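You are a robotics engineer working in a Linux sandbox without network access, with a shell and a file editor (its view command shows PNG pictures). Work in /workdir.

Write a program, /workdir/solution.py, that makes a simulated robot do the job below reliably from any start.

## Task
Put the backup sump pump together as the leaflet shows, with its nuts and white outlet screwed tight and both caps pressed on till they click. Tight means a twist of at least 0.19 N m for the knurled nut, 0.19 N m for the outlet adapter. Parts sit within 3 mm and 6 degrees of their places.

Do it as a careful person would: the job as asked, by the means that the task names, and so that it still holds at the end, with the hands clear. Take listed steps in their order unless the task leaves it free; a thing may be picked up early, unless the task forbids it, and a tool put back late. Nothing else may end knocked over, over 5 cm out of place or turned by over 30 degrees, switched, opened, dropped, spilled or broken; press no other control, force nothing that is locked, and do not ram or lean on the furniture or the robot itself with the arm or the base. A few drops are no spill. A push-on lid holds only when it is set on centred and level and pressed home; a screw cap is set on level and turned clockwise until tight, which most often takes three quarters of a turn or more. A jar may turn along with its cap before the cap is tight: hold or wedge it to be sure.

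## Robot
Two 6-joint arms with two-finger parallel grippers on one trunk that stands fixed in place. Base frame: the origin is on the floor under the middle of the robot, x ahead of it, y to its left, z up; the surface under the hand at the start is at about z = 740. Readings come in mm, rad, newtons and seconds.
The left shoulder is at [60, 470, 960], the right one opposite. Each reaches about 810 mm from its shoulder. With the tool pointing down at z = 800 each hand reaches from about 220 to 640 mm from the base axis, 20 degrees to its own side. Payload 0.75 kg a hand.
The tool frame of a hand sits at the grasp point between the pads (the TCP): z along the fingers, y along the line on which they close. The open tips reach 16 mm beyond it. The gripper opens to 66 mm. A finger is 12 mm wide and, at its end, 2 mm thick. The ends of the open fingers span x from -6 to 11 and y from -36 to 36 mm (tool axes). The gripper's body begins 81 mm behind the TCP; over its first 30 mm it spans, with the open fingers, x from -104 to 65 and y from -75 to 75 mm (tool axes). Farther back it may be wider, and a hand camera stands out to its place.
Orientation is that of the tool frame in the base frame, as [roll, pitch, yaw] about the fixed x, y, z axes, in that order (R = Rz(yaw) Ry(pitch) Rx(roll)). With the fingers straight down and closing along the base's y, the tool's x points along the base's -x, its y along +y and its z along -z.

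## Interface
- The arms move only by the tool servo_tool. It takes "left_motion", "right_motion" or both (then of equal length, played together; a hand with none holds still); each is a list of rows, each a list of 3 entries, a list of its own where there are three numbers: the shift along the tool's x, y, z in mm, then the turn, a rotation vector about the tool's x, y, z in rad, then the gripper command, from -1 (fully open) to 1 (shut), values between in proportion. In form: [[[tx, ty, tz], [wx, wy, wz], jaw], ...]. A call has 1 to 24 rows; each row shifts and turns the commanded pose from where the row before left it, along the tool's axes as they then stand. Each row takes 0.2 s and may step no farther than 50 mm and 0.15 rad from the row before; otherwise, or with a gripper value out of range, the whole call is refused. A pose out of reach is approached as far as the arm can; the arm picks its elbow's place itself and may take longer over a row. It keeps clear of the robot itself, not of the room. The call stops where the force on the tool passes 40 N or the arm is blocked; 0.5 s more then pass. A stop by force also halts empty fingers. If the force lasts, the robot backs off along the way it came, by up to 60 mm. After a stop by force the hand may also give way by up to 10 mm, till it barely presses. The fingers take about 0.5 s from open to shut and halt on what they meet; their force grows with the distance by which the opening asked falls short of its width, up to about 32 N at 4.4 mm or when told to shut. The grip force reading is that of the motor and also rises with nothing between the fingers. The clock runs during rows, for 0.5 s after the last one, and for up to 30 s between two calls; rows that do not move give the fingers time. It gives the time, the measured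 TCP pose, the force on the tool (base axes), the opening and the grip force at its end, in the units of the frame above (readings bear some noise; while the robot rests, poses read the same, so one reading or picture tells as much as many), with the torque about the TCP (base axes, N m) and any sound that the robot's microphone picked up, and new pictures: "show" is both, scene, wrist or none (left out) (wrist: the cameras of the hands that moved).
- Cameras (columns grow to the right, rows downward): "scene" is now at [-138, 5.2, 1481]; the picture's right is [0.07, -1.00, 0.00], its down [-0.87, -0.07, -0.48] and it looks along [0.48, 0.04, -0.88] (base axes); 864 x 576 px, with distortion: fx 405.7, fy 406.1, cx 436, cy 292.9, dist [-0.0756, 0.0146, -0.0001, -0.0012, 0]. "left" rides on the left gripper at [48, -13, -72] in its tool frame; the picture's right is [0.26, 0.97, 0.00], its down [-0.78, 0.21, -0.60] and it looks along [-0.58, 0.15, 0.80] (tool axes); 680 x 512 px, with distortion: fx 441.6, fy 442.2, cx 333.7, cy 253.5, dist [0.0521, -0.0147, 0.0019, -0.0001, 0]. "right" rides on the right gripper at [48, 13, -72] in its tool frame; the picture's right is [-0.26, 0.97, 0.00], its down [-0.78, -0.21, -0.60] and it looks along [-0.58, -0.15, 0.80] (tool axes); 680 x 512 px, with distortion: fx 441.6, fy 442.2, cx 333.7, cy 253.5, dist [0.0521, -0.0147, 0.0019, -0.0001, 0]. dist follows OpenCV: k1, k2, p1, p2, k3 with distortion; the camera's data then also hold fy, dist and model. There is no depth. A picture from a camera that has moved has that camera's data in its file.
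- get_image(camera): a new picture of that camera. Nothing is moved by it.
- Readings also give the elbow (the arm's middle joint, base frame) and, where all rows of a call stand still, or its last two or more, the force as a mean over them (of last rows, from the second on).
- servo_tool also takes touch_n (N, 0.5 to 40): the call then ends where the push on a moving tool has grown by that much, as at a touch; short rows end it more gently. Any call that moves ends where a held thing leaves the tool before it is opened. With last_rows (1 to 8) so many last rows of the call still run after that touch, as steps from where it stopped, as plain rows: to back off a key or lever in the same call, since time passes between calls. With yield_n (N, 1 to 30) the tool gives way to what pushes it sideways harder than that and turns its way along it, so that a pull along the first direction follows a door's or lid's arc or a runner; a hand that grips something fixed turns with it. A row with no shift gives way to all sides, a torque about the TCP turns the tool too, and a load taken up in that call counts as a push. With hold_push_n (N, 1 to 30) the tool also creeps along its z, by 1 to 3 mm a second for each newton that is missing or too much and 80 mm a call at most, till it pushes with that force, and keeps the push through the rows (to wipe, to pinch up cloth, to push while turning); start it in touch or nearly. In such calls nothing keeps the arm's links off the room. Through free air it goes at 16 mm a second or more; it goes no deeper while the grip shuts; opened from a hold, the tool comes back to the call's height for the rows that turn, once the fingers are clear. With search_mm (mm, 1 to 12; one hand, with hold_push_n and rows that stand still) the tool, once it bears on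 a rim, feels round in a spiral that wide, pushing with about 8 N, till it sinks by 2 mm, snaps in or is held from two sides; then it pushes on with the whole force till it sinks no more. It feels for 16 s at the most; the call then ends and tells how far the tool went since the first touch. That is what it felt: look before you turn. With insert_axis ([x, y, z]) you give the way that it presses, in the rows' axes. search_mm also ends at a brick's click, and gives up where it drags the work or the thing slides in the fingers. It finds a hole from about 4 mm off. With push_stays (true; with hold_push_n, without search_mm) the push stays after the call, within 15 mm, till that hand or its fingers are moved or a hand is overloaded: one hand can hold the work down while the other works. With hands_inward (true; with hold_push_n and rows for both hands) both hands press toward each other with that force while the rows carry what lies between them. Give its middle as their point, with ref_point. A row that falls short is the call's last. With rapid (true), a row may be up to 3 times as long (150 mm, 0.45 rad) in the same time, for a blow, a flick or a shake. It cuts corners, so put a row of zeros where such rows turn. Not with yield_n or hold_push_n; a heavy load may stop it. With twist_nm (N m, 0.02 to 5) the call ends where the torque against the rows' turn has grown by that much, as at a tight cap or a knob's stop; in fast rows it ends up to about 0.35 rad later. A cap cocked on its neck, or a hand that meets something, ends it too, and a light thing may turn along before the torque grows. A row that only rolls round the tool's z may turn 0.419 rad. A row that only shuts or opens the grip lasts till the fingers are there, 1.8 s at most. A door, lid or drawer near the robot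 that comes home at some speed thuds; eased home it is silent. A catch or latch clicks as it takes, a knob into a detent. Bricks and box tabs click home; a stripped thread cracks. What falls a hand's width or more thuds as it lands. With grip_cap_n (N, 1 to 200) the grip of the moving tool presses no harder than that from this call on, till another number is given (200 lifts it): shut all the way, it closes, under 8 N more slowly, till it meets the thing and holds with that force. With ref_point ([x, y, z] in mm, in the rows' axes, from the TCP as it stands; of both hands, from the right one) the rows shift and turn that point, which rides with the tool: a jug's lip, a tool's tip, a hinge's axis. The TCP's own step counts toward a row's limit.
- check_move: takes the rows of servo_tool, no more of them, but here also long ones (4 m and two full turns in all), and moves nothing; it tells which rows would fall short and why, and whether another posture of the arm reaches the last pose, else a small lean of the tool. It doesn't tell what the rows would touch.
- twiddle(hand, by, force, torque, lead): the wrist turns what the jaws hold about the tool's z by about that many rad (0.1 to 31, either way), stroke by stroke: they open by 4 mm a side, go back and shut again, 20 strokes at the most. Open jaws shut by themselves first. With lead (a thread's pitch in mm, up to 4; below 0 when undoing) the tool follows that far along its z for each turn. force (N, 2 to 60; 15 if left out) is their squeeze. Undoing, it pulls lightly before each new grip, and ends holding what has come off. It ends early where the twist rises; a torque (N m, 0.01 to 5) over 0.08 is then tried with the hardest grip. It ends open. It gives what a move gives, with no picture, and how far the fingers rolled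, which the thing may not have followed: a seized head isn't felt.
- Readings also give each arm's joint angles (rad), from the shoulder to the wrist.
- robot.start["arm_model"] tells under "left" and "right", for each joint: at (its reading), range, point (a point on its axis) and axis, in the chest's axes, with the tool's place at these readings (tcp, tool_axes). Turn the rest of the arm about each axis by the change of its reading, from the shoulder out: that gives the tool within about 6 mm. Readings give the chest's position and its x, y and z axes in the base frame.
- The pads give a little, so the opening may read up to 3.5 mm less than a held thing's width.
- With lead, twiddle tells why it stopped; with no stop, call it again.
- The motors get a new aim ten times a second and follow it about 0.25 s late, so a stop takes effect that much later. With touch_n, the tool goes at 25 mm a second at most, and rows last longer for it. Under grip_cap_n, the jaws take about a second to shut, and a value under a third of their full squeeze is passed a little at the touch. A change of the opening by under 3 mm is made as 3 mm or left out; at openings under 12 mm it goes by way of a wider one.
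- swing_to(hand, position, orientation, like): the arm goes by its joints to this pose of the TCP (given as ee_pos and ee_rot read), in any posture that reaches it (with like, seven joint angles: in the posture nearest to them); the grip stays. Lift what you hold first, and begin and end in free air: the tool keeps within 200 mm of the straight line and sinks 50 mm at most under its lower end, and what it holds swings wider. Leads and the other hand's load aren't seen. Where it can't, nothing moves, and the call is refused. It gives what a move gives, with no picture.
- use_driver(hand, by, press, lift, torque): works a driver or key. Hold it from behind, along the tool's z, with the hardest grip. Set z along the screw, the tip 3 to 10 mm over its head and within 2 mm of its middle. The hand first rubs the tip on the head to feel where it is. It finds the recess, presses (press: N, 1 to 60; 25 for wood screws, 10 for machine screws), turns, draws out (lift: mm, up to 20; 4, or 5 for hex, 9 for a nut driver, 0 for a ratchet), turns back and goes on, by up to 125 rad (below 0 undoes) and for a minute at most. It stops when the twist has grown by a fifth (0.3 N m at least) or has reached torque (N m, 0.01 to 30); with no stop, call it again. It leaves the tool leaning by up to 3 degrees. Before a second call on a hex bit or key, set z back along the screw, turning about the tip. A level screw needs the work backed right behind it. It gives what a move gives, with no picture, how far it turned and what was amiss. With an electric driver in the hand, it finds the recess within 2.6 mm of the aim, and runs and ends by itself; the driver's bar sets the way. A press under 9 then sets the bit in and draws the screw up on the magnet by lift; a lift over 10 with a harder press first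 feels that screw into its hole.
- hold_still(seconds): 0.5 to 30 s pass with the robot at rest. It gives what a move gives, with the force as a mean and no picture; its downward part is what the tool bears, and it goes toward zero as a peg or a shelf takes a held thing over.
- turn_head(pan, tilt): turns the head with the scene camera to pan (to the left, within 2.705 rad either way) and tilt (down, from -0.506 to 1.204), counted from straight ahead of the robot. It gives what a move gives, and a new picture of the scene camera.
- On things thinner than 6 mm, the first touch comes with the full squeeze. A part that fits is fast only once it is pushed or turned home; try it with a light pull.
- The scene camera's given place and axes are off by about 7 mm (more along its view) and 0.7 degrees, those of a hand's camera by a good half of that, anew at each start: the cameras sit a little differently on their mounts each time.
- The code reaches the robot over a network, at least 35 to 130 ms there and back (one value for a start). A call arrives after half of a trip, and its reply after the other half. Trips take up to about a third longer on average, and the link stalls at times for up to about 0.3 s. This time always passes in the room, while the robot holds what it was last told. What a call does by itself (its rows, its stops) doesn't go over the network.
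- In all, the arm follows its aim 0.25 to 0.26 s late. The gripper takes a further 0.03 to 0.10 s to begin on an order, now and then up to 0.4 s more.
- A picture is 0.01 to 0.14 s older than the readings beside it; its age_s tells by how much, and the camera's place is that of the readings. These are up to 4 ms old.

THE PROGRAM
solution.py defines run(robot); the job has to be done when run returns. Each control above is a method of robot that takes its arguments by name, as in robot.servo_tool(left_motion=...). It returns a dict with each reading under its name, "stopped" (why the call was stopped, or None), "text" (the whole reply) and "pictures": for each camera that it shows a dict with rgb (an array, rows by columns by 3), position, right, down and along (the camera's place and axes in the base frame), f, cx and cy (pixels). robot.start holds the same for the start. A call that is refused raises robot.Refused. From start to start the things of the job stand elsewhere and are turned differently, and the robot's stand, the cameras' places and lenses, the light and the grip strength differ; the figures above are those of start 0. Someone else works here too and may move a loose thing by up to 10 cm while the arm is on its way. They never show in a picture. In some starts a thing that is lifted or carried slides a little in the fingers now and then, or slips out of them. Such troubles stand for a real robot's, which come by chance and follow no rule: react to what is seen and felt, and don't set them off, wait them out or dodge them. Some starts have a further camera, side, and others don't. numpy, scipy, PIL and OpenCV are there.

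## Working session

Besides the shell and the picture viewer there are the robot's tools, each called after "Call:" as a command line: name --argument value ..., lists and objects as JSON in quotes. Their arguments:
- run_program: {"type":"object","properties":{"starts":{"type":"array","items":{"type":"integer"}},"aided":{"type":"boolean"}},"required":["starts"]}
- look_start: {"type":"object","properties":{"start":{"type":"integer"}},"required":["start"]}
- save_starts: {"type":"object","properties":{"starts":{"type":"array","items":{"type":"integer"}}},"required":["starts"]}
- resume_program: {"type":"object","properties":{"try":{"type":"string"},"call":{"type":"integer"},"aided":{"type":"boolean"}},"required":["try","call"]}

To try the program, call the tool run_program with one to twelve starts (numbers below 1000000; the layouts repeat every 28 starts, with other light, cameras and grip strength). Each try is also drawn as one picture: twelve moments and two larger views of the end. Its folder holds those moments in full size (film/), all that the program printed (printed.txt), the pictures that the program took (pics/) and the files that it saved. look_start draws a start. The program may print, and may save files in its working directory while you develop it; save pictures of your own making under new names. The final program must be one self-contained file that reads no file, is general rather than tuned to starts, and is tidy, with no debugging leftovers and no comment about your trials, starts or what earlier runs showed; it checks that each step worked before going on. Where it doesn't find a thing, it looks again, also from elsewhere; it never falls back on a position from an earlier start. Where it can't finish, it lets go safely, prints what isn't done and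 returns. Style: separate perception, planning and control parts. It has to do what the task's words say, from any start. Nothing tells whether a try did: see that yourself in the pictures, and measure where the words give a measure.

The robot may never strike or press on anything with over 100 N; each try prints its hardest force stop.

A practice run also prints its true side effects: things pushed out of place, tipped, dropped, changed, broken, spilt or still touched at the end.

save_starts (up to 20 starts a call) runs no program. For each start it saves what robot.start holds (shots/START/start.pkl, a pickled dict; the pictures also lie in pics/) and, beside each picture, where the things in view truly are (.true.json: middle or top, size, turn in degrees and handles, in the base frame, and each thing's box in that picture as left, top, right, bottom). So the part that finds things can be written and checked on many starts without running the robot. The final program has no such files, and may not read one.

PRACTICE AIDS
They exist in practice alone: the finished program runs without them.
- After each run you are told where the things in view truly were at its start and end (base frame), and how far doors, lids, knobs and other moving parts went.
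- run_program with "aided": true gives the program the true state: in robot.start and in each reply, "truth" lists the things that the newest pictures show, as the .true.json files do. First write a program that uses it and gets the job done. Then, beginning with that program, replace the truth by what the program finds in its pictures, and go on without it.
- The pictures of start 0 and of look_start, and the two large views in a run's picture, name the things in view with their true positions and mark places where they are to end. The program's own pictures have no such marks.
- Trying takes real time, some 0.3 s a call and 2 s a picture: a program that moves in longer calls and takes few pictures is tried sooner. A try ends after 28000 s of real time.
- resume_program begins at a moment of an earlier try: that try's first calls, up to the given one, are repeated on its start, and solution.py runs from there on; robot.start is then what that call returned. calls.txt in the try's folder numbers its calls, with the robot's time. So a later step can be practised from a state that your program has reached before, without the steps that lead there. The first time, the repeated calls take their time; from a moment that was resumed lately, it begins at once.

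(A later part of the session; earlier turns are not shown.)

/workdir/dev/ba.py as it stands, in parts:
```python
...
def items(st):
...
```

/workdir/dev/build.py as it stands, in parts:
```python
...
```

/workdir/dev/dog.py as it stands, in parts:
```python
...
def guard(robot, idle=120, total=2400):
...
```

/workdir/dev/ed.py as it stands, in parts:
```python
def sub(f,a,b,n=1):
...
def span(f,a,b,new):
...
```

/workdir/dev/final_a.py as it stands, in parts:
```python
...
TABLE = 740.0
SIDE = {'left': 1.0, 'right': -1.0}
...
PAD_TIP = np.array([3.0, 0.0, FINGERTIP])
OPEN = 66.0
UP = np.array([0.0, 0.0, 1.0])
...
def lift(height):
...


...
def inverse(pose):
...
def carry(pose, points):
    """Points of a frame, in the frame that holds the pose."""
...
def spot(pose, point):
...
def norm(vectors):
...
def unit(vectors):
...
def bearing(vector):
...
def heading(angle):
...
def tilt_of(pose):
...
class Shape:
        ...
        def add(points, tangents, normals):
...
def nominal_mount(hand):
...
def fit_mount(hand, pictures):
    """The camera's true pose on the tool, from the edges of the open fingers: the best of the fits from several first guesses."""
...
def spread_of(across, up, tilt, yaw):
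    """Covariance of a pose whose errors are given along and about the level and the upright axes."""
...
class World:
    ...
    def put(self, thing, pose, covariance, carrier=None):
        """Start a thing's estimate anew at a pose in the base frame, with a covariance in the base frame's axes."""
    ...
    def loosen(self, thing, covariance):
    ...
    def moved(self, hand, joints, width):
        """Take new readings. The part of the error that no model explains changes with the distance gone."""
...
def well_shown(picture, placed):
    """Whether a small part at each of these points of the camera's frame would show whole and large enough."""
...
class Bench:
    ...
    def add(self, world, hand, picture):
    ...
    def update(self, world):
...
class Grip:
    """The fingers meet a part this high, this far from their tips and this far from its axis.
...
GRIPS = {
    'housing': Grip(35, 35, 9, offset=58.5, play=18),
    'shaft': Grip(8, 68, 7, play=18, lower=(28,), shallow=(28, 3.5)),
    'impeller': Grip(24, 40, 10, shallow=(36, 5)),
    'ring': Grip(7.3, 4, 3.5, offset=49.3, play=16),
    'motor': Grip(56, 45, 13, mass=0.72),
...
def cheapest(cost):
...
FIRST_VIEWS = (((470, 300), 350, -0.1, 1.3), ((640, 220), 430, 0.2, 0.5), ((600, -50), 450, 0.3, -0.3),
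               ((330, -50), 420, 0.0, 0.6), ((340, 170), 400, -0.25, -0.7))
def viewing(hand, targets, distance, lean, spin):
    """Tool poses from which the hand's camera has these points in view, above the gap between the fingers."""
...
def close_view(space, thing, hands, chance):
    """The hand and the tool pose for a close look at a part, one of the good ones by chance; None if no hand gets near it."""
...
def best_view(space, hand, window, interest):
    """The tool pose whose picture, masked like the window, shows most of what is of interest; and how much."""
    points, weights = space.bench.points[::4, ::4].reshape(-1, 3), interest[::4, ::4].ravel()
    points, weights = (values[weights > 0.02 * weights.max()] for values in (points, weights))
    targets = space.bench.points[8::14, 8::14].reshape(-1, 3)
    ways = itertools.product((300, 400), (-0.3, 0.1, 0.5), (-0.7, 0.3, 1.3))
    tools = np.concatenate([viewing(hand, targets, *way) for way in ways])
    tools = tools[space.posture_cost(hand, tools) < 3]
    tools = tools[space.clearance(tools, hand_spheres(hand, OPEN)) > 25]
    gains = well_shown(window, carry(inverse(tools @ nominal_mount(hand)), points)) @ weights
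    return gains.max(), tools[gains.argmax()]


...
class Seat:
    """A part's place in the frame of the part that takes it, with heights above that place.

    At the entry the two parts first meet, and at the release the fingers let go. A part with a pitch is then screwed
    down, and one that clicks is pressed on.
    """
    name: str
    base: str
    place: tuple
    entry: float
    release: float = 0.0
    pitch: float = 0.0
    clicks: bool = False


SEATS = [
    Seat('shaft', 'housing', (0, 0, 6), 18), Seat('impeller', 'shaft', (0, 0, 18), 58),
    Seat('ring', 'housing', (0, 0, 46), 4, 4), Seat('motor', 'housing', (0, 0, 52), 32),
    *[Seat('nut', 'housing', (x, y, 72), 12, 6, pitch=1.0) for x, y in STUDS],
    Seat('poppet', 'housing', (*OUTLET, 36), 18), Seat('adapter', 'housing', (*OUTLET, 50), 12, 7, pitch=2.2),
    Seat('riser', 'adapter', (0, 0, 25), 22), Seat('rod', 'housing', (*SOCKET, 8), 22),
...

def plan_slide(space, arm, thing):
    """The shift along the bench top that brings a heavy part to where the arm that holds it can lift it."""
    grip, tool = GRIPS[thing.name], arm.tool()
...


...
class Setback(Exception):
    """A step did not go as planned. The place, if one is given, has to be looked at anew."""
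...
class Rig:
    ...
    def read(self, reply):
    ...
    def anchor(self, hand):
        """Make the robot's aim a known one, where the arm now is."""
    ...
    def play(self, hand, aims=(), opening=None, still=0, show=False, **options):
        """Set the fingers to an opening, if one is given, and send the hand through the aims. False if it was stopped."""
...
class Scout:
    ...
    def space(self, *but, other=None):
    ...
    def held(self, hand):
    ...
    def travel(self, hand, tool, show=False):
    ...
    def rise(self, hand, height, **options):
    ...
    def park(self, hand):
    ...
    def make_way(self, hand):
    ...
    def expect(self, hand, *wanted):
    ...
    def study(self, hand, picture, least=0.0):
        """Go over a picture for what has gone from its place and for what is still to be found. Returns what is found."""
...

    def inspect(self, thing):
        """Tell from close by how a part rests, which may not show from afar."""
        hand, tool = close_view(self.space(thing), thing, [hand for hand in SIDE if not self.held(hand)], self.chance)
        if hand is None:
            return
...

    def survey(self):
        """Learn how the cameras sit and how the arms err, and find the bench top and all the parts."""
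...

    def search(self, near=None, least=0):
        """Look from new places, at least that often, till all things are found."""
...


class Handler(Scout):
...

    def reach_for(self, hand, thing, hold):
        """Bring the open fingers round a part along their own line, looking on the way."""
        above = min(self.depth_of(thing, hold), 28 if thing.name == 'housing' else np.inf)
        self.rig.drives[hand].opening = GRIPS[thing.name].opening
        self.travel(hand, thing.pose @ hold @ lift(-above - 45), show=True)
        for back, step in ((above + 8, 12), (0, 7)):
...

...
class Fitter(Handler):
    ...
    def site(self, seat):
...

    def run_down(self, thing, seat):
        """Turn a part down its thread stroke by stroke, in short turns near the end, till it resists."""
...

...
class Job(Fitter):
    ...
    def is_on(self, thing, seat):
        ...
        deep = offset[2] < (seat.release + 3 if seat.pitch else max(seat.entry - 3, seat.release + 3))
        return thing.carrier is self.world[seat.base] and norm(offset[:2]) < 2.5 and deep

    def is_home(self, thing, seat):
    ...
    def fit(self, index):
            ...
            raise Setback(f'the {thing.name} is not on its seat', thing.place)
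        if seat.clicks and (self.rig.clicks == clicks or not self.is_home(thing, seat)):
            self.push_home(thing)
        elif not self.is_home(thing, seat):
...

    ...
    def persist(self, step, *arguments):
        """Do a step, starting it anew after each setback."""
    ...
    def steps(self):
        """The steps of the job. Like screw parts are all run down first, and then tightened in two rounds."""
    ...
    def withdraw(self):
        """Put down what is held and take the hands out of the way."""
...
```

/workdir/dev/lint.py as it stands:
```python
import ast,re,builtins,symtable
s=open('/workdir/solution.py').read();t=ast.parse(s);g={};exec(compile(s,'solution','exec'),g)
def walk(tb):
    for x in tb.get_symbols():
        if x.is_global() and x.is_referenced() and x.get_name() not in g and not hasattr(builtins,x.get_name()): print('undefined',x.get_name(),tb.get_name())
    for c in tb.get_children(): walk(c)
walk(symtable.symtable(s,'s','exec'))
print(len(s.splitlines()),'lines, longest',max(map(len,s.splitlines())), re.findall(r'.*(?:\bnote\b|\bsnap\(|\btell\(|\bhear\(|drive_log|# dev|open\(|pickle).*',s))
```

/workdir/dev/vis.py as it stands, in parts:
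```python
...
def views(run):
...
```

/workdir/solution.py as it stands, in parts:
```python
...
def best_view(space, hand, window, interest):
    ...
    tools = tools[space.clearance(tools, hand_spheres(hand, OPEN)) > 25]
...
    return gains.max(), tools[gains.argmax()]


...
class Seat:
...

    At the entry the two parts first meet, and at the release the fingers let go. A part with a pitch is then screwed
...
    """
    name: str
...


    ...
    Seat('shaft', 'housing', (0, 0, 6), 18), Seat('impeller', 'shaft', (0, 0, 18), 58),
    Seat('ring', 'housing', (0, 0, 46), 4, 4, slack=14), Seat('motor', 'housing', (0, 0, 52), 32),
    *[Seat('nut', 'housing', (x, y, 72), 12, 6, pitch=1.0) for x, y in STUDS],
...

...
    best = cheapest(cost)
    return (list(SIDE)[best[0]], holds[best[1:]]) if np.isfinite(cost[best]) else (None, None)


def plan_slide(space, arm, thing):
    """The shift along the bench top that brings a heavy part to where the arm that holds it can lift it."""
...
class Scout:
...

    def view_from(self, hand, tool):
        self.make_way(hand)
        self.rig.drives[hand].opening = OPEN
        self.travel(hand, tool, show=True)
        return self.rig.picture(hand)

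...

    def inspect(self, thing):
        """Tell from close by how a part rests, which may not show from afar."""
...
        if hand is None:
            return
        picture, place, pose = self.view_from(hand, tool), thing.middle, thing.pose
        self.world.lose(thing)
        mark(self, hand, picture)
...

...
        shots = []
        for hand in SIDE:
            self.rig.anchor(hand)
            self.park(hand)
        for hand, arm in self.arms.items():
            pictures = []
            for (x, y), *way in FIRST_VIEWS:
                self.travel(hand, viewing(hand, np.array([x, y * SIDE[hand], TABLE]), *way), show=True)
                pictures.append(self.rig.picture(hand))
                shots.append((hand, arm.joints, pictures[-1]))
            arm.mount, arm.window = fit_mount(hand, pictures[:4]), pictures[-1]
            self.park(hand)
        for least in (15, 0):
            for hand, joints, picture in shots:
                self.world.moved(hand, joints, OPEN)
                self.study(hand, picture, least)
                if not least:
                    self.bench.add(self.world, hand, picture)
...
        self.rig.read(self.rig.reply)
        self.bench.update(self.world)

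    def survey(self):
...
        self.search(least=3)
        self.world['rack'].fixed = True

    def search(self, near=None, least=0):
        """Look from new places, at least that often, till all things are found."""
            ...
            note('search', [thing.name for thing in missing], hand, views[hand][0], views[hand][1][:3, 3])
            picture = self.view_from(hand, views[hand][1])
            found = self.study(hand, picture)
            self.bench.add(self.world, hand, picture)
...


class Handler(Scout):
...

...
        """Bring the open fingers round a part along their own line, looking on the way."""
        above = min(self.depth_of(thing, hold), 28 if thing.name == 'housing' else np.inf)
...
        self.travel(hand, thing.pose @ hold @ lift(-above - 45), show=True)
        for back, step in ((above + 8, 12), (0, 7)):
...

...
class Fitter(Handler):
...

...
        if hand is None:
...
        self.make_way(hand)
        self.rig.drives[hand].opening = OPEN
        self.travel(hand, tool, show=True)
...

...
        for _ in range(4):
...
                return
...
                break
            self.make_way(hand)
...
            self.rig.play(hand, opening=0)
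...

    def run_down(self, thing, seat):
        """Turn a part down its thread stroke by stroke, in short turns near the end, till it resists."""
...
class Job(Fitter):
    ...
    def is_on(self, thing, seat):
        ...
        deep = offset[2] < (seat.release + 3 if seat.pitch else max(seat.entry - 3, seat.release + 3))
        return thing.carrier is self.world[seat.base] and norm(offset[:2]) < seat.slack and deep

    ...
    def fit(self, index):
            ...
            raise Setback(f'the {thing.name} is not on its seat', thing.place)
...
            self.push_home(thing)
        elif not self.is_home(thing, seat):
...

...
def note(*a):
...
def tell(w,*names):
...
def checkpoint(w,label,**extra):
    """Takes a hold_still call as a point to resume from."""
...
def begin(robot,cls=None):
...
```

```bash
cd /workdir/dev; cp final_a.py ../solution.py; cat ed.py; cat > e9.py <<'EOF'
from ed import *
# memory
span('70','    def survey(self):','    def search(self',
'''    def take_first_views(self):
        """Learn how the cameras sit and how the arms err, from pictures of the whole bench top."""
        shots = []
        for hand in SIDE:
            self.rig.anchor(hand)
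            self.park(hand)
        for hand, arm in self.arms.items():
            pictures = []
            for (x, y), *way in FIRST_VIEWS:
                self.travel(hand, viewing(hand, np.array([x, y * SIDE[hand], TABLE]), *way), show=True)
                pictures.append(self.rig.picture(hand))
                shots.append((hand, arm.joints, pictures[-1]))
            arm.mount, arm.window = fit_mount(hand, pictures[:4]), pictures[-1]
            self.park(hand)
        for least in (15, 0):
            for hand, joints, picture in shots:
                self.world.moved(hand, joints, OPEN)
                self.study(hand, picture, least)
                if not least:
                    self.bench.add(self.world, hand, picture)
                picture.maps.clear()
        self.rig.read(self.rig.reply)
        self.bench.update(self.world)

    def survey(self):
        """Find the bench top and all the parts."""
        self.take_first_views()
        self.search(least=3)
        self.world['rack'].fixed = True

''')
sub('50','''    gains = well_shown(window, carry(inverse(tools @ nominal_mount(hand)), points)) @ weights
''','''    gains = np.array([well_shown(window, carry(to_camera, points)) @ weights for to_camera in inverse(tools @ nominal_mount(hand))])
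''')
# ring
sub('70','''    def inspect(self, thing):
        """Tell from close by how a part rests, which may not show from afar."""
        hand, tool = close_view(self.space(thing), thing, [hand for hand in SIDE if not self.held(hand)], self.chance)
''','''    def vantage(self, thing):
        return close_view(self.space(thing), thing, [hand for hand in SIDE if not self.held(hand)], self.chance)

    def inspect(self, thing):
        """Tell from close by how a part rests, which may not show from afar."""
        hand, tool = self.vantage(thing)
''')
sub('70','''    def reach_for(self, hand, thing, hold):''','''    def reach_for(self, hand, thing, hold, wider=0.0):''')
sub('70','''        self.rig.drives[hand].opening = GRIPS[thing.name].opening
        self.travel(hand, thing.pose @ hold @ lift(-above - 45), show=True)''','''        self.rig.drives[hand].opening = GRIPS[thing.name].opening + wider
        self.travel(hand, thing.pose @ hold @ lift(-above - 45), show=True)''')
sub('50','''def plan_slide(space''','''def plan_centring(space, site, offset):
    """The hand, and its pose in the ring's seat, that pinches the seat's lip and the side of the ring that stands off it."""
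    aside = norm(offset[:2])
    holds = Grip(12 + aside, 5, 3.5, offset=47 + aside / 2).holds()
    askew = 1 - unit(spot(holds, PAD_TIP) * (1, 1, 0)) @ heading(bearing(offset))
    cost = np.array([space.cost(hand, site @ holds, GRIPS['ring'].opening + aside, 40) + 30 * askew for hand in SIDE])
    best = cheapest(cost)
    return (list(SIDE)[best[0]], holds[best[1:]]) if np.isfinite(cost[best]) else (None, None)


def plan_slide(space''')
sub('50','''    down, and one that clicks is pressed on.
''','''    down, and one that clicks is pressed on. One that lies farther to the side than the slack has missed its seat.
''')
sub('50','''    clicks: bool = False
''','''    clicks: bool = False
    slack: float = 2.5
''')
sub('50',"Seat('ring', 'housing', (0, 0, 46), 4, 4), Seat('motor'","Seat('ring', 'housing', (0, 0, 46), 4, 4, slack=14), Seat('motor'")
sub('80','norm(offset[:2]) < 2.5 and deep','norm(offset[:2]) < seat.slack and deep')
sub('80','''    def run_down(self, thing, seat):''','''    def lies_flat(self, ring, seat):
        """Whether the ring lies round the lip of its seat. That takes a look at all of it: a hand that holds it sees only a short arc."""
        hand, tool = self.vantage(ring)
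        if hand is None:
            raise Setback('there is no place from which to look at the ring')
        self.make_way(hand)
        self.rig.drives[hand].opening = OPEN
        self.travel(hand, tool, show=True)
        self.world.loosen(ring, spread_of(3.0, 2.0, 0.04, 0))
        self.expect(hand, ring)
        offset = self.offset(ring, seat)
        note('  RING', offset, 'tilt', np.degrees(tilt_of(ring.pose)), 'high', offset[2] + ring.shape.radius * tilt_of(ring.pose))
        tell(self, 'ring')
        return norm(offset[:2]) < 2.5 and offset[2] + ring.shape.radius * tilt_of(ring.pose) < 2.3

    def bed(self, ring, seat):
        """If one side of the ring rests on the lip, let it drop by pinching the other side against the lip."""
        for _ in range(4):
            if self.lies_flat(ring, seat):
                return
            offset = self.offset(ring, seat)
            hand, hold = plan_centring(self.space(ring), self.site(seat), offset)
            if hand is None or norm(offset[:2]) > seat.slack:
                break
            self.make_way(hand)
            self.reach_for(hand, ring, inverse(ring.pose) @ self.site(seat) @ hold, norm(offset[:2]))
            self.rig.play(hand, opening=0)
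            note('  centring', hand, self.arms[hand].width, np.degrees(bearing(spot(hold, PAD_TIP))), np.degrees(bearing(offset)), np.degrees(np.pi - tilt_of(hold)))
            self.rig.play(hand, opening=GRIPS['ring'].opening)
            self.world.put(ring, self.site(seat), spread_of(2.0, 1.0, 0.02, 0.02), self.housing)
            self.rise(hand, 30)
        raise Setback('the ring does not lie flat', ring.place)

    def run_down(self, thing, seat):''')
sub('80','''        if seat.clicks and (self.rig.clicks == clicks or not self.is_home(thing, seat)):
''','''        if seat.name == 'ring':
            self.bed(thing, seat)
        elif seat.clicks and (self.rig.clicks == clicks or not self.is_home(thing, seat)):
''')
EOF
python e9.py && python build.py && cat > y7.py <<'EOF'
def run(robot):
    robot=guard(robot,idle=400,total=4200)
    w,extra=begin(robot);steps=w.steps()
    first=extra.get('i',0)
    rng=np.random.default_rng(int(robot.start['left_ee_pos'][0]*10))
    a=rng.uniform(0,2*np.pi);r=rng.uniform(3.5,6);miss=r*heading(a)[:2]
    note('MISS',miss)
    plain=w.holding_at
    w.holding_at=lambda thing,seat,spin,height,aside=(0.,0.): plain(thing,seat,spin,height,np.add(aside,miss*(thing.name=='ring')))
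    try:
        for i in range(first,5):
            s=steps[i];w.persist(*s);checkpoint(w,s[0].__name__+' '+(SEATS[s[1]].name if s[1:] else ''),i=i+1)
    except DeadEnd as e: note('GIVEN UP',e);print('given up',e)
    w.withdraw()
    note('== end')
EOF
python build.py y7.py; OMP_NUM_THREADS=1 python t56.py | head -9
```

```text
def sub(f,a,b,n=1):
    f='/workdir/dev/src/'+f if not f.startswith('/') else f
    import glob; f=glob.glob(f+'*')[0]
    s=open(f).read(); assert s.count(a)==n,(f,a,s.count(a)); open(f,'w').write(s.replace(a,b))
def span(f,a,b,new):
    import glob; f=glob.glob('/workdir/dev/src/'+f+'*')[0]
    s=open(f).read(); i=s.index(a); j=s.index(b,i) if b else len(s); open(f,'w').write(s[:i]+new+s[j:])
start 12
import 170 141
world peak MB 5 kept 3 0.0s maxrss 170
pic peak MB 15 kept 10 0.1s maxrss 170
observe peak MB 14 kept 9 0.3s maxrss 170
bench add peak MB 3 kept 0 0.0s maxrss 170
best_view peak MB 6 kept 0 0.2s maxrss 170
best_view peak MB 6 kept 0 0.2s maxrss 170
drag peak MB 0 kept 0 0.1s maxrss 170
```

Call:
run_program --starts '[27,3,10,16,21,8]' --aided true

```text
start 27: the program ran to its end; ended at 378 s after 132 calls; force stops 0; side effects: none; picture: runs/052_start27/film.png
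truly, at the start (base frame, mm): pump housing middle [485.0, 153.0, 782.0], turned -91.0 degrees; impeller shaft middle [590.0, -45.0, 782.0], turned -90.0 degrees; impeller middle [452.0, 618.0, 766.0], turned 74.0 degrees; seal ring middle [375.0, 435.0, 755.0], turned -90.0 degrees; pump motor middle [567.0, 460.0, 776.0], turned -155.0 degrees; check poppet middle [297.0, -12.0, 759.0], turned 78.0 degrees; riser pipe middle [433.0, -118.0, 780.0], turned -180.0 degrees; float rod middle [590.0, -165.0, 811.0], turned -90.0 degrees; float bumper middle [503.0, -39.0, 747.0], turned 45.0 degrees; float middle [409.0, -224.0, 765.0], turned -168.0 degrees; knurled nut middle [620.0, 214.0, 748.0], turned 157.0 degrees; knurled nut middle [298.0, 185.0, 748.0], turned -49.0 degrees; knurled nut middle [304.0, -96.0, 748.0], turned -34.0 degrees; terminal cap middle [683.0, 599.0, 750.0], turned -143.0 degrees; outlet adapter middle [314.0, 109.0, 763.0], turned -68.0 degrees; float stop middle [343.0, -188.0, 749.0], turned 166.0 degrees
truly, at the end (base frame, mm): pump housing middle [461.0, 168.0, 782.0], turned -88.0 degrees; seal ring middle [461.0, 175.0, 789.0], turned -72.0 degrees; pump motor middle [471.0, 175.0, 828.0], turned -88.0 degrees; check poppet middle [297.0, -12.0, 759.0], turned 78.0 degrees; riser pipe middle [433.0, -118.0, 780.0], turned -180.0 degrees; float rod middle [590.0, -165.0, 811.0], turned -90.0 degrees; float bumper middle [503.0, -39.0, 747.0], turned 45.0 degrees; float middle [409.0, -224.0, 765.0], turned -168.0 degrees; knurled nut middle [620.0, 214.0, 748.0], turned 157.0 degrees; knurled nut middle [298.0, 185.0, 748.0], turned -49.0 degrees; knurled nut middle [304.0, -96.0, 748.0], turned -34.0 degrees; terminal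 cap middle [683.0, 599.0, 750.0], turned -143.0 degrees; outlet adapter middle [314.0, 109.0, 763.0], turned -68.0 degrees; float stop middle [343.0, -188.0, 749.0], turned 166.0 degrees; utility light switch middle [550.0, -496.0, 1204.0], turned to 50.0 degrees (shut 0.0, open 50.0)
truly, parts that move: utility light switch turns from 0 (shut) to 50 (open) degrees: 50 at the start, 50 to 50 on the way, 50 at the end

start 3: the program ran to its end; ended at 409 s after 129 calls; force stops 0; side effects: none; picture: runs/052_start3/film.png
truly, at the start (base frame, mm): pump housing middle [414.0, 80.0, 782.0], turned -94.0 degrees; impeller shaft middle [540.0, -95.0, 782.0], turned -90.0 degrees; impeller middle [380.0, 580.0, 766.0], turned 141.0 degrees; seal ring middle [328.0, 386.0, 755.0], turned -86.0 degrees; pump motor middle [487.0, 347.0, 776.0], turned 168.0 degrees; check poppet middle [587.0, -158.0, 759.0], turned -55.0 degrees; riser pipe middle [303.0, -105.0, 780.0], turned 96.0 degrees; float rod middle [540.0, -215.0, 811.0], turned -90.0 degrees; float bumper middle [344.0, -283.0, 747.0], turned 70.0 degrees; float middle [643.0, -269.0, 765.0], turned 157.0 degrees; knurled nut middle [291.0, 170.0, 748.0], turned -72.0 degrees; knurled nut middle [449.0, -136.0, 748.0], turned -175.0 degrees; knurled nut middle [532.0, 209.0, 748.0], turned -113.0 degrees; terminal cap middle [603.0, 490.0, 750.0], turned -108.0 degrees; outlet adapter middle [347.0, -176.0, 763.0], turned -57.0 degrees; float stop middle [238.0, 66.0, 749.0], turned 77.0 degrees
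truly, at the end (base frame, mm): pump housing middle [414.0, 80.0, 782.0], turned -94.0 degrees; impeller shaft middle [414.0, 86.0, 784.0], turned -111.0 degrees; impeller middle [414.0, 86.0, 790.0], turned 85.0 degrees; seal ring middle [414.0, 85.0, 789.0], turned -158.0 degrees; pump motor middle [424.0, 85.0, 828.0], turned -94.0 degrees; check poppet middle [587.0, -158.0, 759.0], turned -55.0 degrees; riser pipe middle [303.0, -105.0, 780.0], turned 96.0 degrees; float rod middle [540.0, -215.0, 811.0], turned -90.0 degrees; float bumper middle [344.0, -283.0, 747.0], turned 70.0 degrees; float middle [643.0, -269.0, 765.0], turned 157.0 degrees; knurled nut middle [291.0, 170.0, 748.0], turned -72.0 degrees; knurled nut middle [449.0, -136.0, 748.0], turned -175.0 degrees; knurled nut middle [532.0, 209.0, 748.0], turned -113.0 degrees; terminal cap middle [603.0, 490.0, 750.0], turned -108.0 degrees; outlet adapter middle [347.0, -176.0, 763.0], turned -57.0 degrees; float stop middle [238.0, 66.0, 749.0], turned 77.0 degrees

start 10: the program ran to its end; ended at 656 s after 245 calls; force stops 1, the hardest at 40 N; side effects: none; picture: runs/052_start10/film.png
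truly, at the start (base frame, mm): pump housing middle [579.0, 50.0, 782.0], turned -85.0 degrees; impeller shaft middle [640.0, -145.0, 782.0], turned -90.0 degrees; impeller middle [538.0, 575.0, 766.0], turned -128.0 degrees; seal ring middle [425.0, 335.0, 755.0], turned -90.0 degrees; pump motor middle [585.0, 333.0, 776.0], turned 68.0 degrees; check poppet middle [565.0, -376.0, 759.0], turned 73.0 degrees; riser pipe middle [416.0, -53.0, 780.0], turned 24.0 degrees; float rod middle [640.0, -265.0, 811.0], turned -90.0 degrees; float bumper middle [444.0, 176.0, 747.0], turned 111.0 degrees; float middle [500.0, -152.0, 765.0], turned 83.0 degrees; knurled nut middle [450.0, 255.0, 748.0], turned -4.0 degrees; knurled nut middle [389.0, 207.0, 748.0], turned -58.0 degrees; knurled nut middle [440.0, 25.0, 748.0], turned -71.0 degrees; terminal cap middle [781.0, 443.0, 750.0], turned 144.0 degrees; outlet adapter middle [382.0, -238.0, 763.0], turned -30.0 degrees; float stop middle [582.0, -133.0, 749.0], turned -27.0 degrees
truly, at the end (base frame, mm): pump housing middle [413.0, 94.0, 782.0], turned -74.0 degrees; impeller shaft middle [411.0, 100.0, 784.0], turned -42.0 degrees; impeller middle [411.0, 101.0, 790.0], turned 165.0 degrees; seal ring middle [411.0, 101.0, 789.0], turned -140.0 degrees; pump motor middle [421.0, 104.0, 828.0], turned -74.0 degrees; check poppet middle [565.0, -376.0, 759.0], turned 73.0 degrees; riser pipe middle [401.0, -107.0, 780.0], turned 24.0 degrees; float rod middle [640.0, -265.0, 811.0], turned -90.0 degrees; float bumper middle [519.0, 255.0, 747.0], turned 118.0 degrees; float middle [500.0, -152.0, 765.0], turned 83.0 degrees; knurled nut middle [537.0, 202.0, 748.0], turned 12.0 degrees; knurled nut middle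 [340.0, 233.0, 748.0], turned -65.0 degrees; knurled nut middle [325.0, 0.0, 748.0], turned -85.0 degrees; terminal cap middle [781.0, 443.0, 750.0], turned 144.0 degrees; outlet adapter middle [382.0, -238.0, 763.0], turned -30.0 degrees; float stop middle [582.0, -133.0, 749.0], turned -27.0 degrees

start 16: the program ran to its end; ended at 735 s after 258 calls; force stops 0; side effects: none; picture: runs/052_start16/film.png
truly, at the start (base frame, mm): pump housing middle [582.0, -51.0, 782.0], turned -99.0 degrees; impeller shaft middle [640.0, -245.0, 782.0], turned -90.0 degrees; impeller middle [443.0, 420.0, 766.0], turned 129.0 degrees; seal ring middle [425.0, 235.0, 755.0], turned -90.0 degrees; pump motor middle [587.0, 216.0, 776.0], turned -30.0 degrees; check poppet middle [603.0, -333.0, 759.0], turned 164.0 degrees; riser pipe middle [558.0, -232.0, 780.0], turned -10.0 degrees; float rod middle [640.0, -365.0, 811.0], turned -90.0 degrees; float bumper middle [502.0, -456.0, 747.0], turned 137.0 degrees; float middle [463.0, -371.0, 765.0], turned -134.0 degrees; knurled nut middle [440.0, -194.0, 748.0], turned -151.0 degrees; knurled nut middle [368.0, 123.0, 748.0], turned -60.0 degrees; knurled nut middle [404.0, -25.0, 748.0], turned 133.0 degrees; terminal cap middle [769.0, 342.0, 750.0], turned 82.0 degrees; outlet adapter middle [630.0, -498.0, 763.0], turned 10.0 degrees; float stop middle [455.0, -27.0, 749.0], turned -133.0 degrees
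truly, at the end (base frame, mm): pump housing middle [405.0, 36.0, 782.0], turned -76.0 degrees; impeller shaft middle [403.0, 42.0, 784.0], turned -62.0 degrees; impeller middle [403.0, 42.0, 790.0], turned 63.0 degrees; seal ring middle [404.0, 41.0, 789.0], turned -87.0 degrees; pump motor middle [414.0, 44.0, 828.0], turned -76.0 degrees; check poppet middle [603.0, -333.0, 759.0], turned 164.0 degrees; riser pipe middle [558.0, -232.0, 780.0], turned -10.0 degrees; float rod middle [640.0, -365.0, 811.0], turned -90.0 degrees; float bumper middle [502.0, -456.0, 747.0], turned 137.0 degrees; float middle [463.0, -371.0, 765.0], turned -134.0 degrees; knurled nut middle [330.0, -171.0, 748.0], turned -151.0 degrees; knurled nut middle [497.0, 149.0, 748.0], turned -53.0 degrees; knurled nut middle [534.0, 293.0, 748.0], turned 118.0 degrees; terminal cap middle [769.0, 342.0, 750.0], turned 82.0 degrees; outlet adapter middle [630.0, -498.0, 763.0], turned 10.0 degrees; float stop middle [334.0, 171.0, 749.0], turned 77.0 degrees

start 21: the program ran to its end; ended at 498 s after 204 calls; force stops 0; side effects: none; picture: runs/052_start21/film.png
truly, at the start (base frame, mm): pump housing middle [603.0, 99.0, 782.0], turned -88.0 degrees; impeller shaft middle [640.0, -145.0, 782.0], turned -90.0 degrees; impeller middle [519.0, 466.0, 766.0], turned 180.0 degrees; seal ring middle [455.0, 336.0, 750.0], turned -85.0 degrees; pump motor middle [605.0, 325.0, 776.0], turned -90.0 degrees; check poppet middle [462.0, -377.0, 759.0], turned -124.0 degrees; riser pipe middle [504.0, -232.0, 780.0], turned -11.0 degrees; float rod middle [640.0, -265.0, 811.0], turned -90.0 degrees; float bumper middle [382.0, -147.0, 747.0], turned -157.0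 degrees; float middle [597.0, -345.0, 765.0], turned -17.0 degrees; knurled nut middle [371.0, 2.0, 748.0], turned -161.0 degrees; knurled nut middle [551.0, -89.0, 748.0], turned -19.0 degrees; knurled nut middle [364.0, 94.0, 748.0], turned -61.0 degrees; terminal cap middle [672.0, 492.0, 750.0], turned -74.0 degrees; outlet adapter middle [711.0, -352.0, 763.0], turned 178.0 degrees; float stop middle [495.0, -137.0, 749.0], turned 105.0 degrees
truly, at the end (base frame, mm): pump housing middle [422.0, 154.0, 782.0], turned -72.0 degrees; impeller shaft middle [420.0, 160.0, 784.0], turned -16.0 degrees; impeller middle [420.0, 160.0, 790.0], turned -162.0 degrees; seal ring middle [419.0, 160.0, 789.0], turned -120.0 degrees; pump motor middle [429.0, 164.0, 828.0], turned -72.0 degrees; check poppet middle [462.0, -377.0, 759.0], turned -124.0 degrees; riser pipe middle [504.0, -232.0, 780.0], turned -11.0 degrees; float rod middle [640.0, -265.0, 811.0], turned -90.0 degrees; float bumper middle [382.0, -147.0, 747.0], turned -157.0 degrees; float middle [597.0, -345.0, 765.0], turned -17.0 degrees; knurled nut middle [371.0, 2.0, 748.0], turned -161.0 degrees; knurled nut middle [551.0, -89.0, 748.0], turned -19.0 degrees; knurled nut middle [326.0, 51.0, 748.0], turned -76.0 degrees; terminal cap middle [672.0, 492.0, 750.0], turned -74.0 degrees; outlet adapter middle [711.0, -352.0, 763.0], turned 178.0 degrees; float stop middle [495.0, -137.0, 749.0], turned 105.0 degrees

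start 8: the program ran to its end; ended at 448 s after 179 calls; force stops 0; side effects: none; picture: runs/052_start8/film.png
truly, at the start (base frame, mm): pump housing middle [505.0, 114.0, 782.0], turned -90.0 degrees; impeller shaft middle [590.0, -95.0, 782.0], turned -90.0 degrees; impeller middle [397.0, 604.0, 766.0], turned 81.0 degrees; seal ring middle [335.0, 368.0, 752.0], turned -90.0 degrees; pump motor middle [554.0, 352.0, 776.0], turned -23.0 degrees; check poppet middle [392.0, -34.0, 759.0], turned 149.0 degrees; riser pipe middle [582.0, -341.0, 780.0], turned 24.0 degrees; float rod middle [590.0, -215.0, 811.0], turned -90.0 degrees; float bumper middle [613.0, 25.0, 747.0], turned -88.0 degrees; float middle [493.0, -195.0, 765.0], turned -21.0 degrees; knurled nut middle [390.0, 180.0, 748.0], turned 50.0 degrees; knurled nut middle [659.0, 133.0, 748.0], turned -166.0 degrees; knurled nut middle [408.0, -274.0, 748.0], turned 45.0 degrees; terminal cap middle [475.0, 511.0, 750.0], turned 79.0 degrees; outlet adapter middle [477.0, -80.0, 763.0], turned 114.0 degrees; float stop middle [305.0, -85.0, 749.0], turned 0.0 degrees
truly, at the end (base frame, mm): pump housing middle [457.0, 149.0, 782.0], turned -88.0 degrees; impeller shaft middle [457.0, 155.0, 784.0], turned -25.0 degrees; impeller middle [457.0, 155.0, 790.0], turned 85.0 degrees; seal ring middle [457.0, 156.0, 789.0], turned -77.0 degrees; pump motor middle [467.0, 155.0, 828.0], turned -88.0 degrees; check poppet middle [392.0, -34.0, 759.0], turned 149.0 degrees; riser pipe middle [582.0, -341.0, 780.0], turned 24.0 degrees; float rod middle [590.0, -215.0, 811.0], turned -90.0 degrees; float bumper middle [613.0, 25.0, 747.0], turned -88.0 degrees; float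 middle [493.0, -195.0, 765.0], turned -21.0 degrees; knurled nut middle [314.0, 227.0, 748.0], turned 52.0 degrees; knurled nut middle [659.0, 133.0, 748.0], turned -166.0 degrees; knurled nut middle [408.0, -274.0, 748.0], turned 45.0 degrees; terminal cap middle [475.0, 511.0, 750.0], turned 79.0 degrees; outlet adapter middle [477.0, -80.0, 763.0], turned 114.0 degrees; float stop middle [305.0, -85.0, 749.0], turned 0.0 degrees
```

```bash
cd /workdir/dev; python - <<'EOF'
from ed import *
sub('80','tilt_of(ring.pose) < 2.3','tilt_of(ring.pose) < 1.5')
sub('80','''        """Whether the ring lies round the lip of its seat. That takes a look at all of it: a hand that holds it sees only a short arc."""
        hand, tool = self.vantage(ring)
        if hand is None:
            raise Setback('there is no place from which to look at the ring')
        self.make_way(hand)
        self.rig.drives[hand].opening = OPEN
        self.travel(hand, tool, show=True)
''','''        """Whether the ring lies round the lip of its seat. The hand that put it there saw only a short arc of it."""
        hand, tool = self.vantage(ring)
        if hand is None:
            raise Setback('there is no place from which to look at the ring')
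        self.go_to_view(hand, tool)
''')
sub('70','''    def view_from(self, hand, tool):
        self.make_way(hand)
        self.rig.drives[hand].opening = OPEN
        self.travel(hand, tool, show=True)
        return self.rig.picture(hand)
''','''    def go_to_view(self, hand, tool):
        self.make_way(hand)
        self.rig.drives[hand].opening = OPEN
        self.travel(hand, tool, show=True)
''')
sub('70','''        picture, place, pose = self.view_from(hand, tool), thing.middle, thing.pose
''','''        self.go_to_view(hand, tool)
        picture, place, pose = self.rig.picture(hand), thing.middle, thing.pose
''')
sub('70','''            picture = self.view_from(hand, views[hand][1])
''','''            self.go_to_view(hand, views[hand][1])
            picture = self.rig.picture(hand)
''')
EOF
grep -n view_from src/*; python build.py -; python lint.py; cp ../solution.py final_b.py; wc -l final_b.py
cat > memlog.sh <<'EOF'
#!/bin/bash
while true; do echo "$(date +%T) $(free -m | awk '/Mem/{print $3}') $(ps -eo rss,comm --sort=-rss | awk 'NR>1&&NR<5{printf "%d ",$1/1024}')"; sleep 15; done > /workdir/dev/mem.txt
EOF
chmod +x memlog.sh; nohup ./memlog.sh >/dev/null 2>&1 &
```

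```text
undefined hand top
undefined side top
undefined x top
undefined y top
undefined radius top
undefined name top
2800 lines, longest 135 []
2800 final_b.py
```

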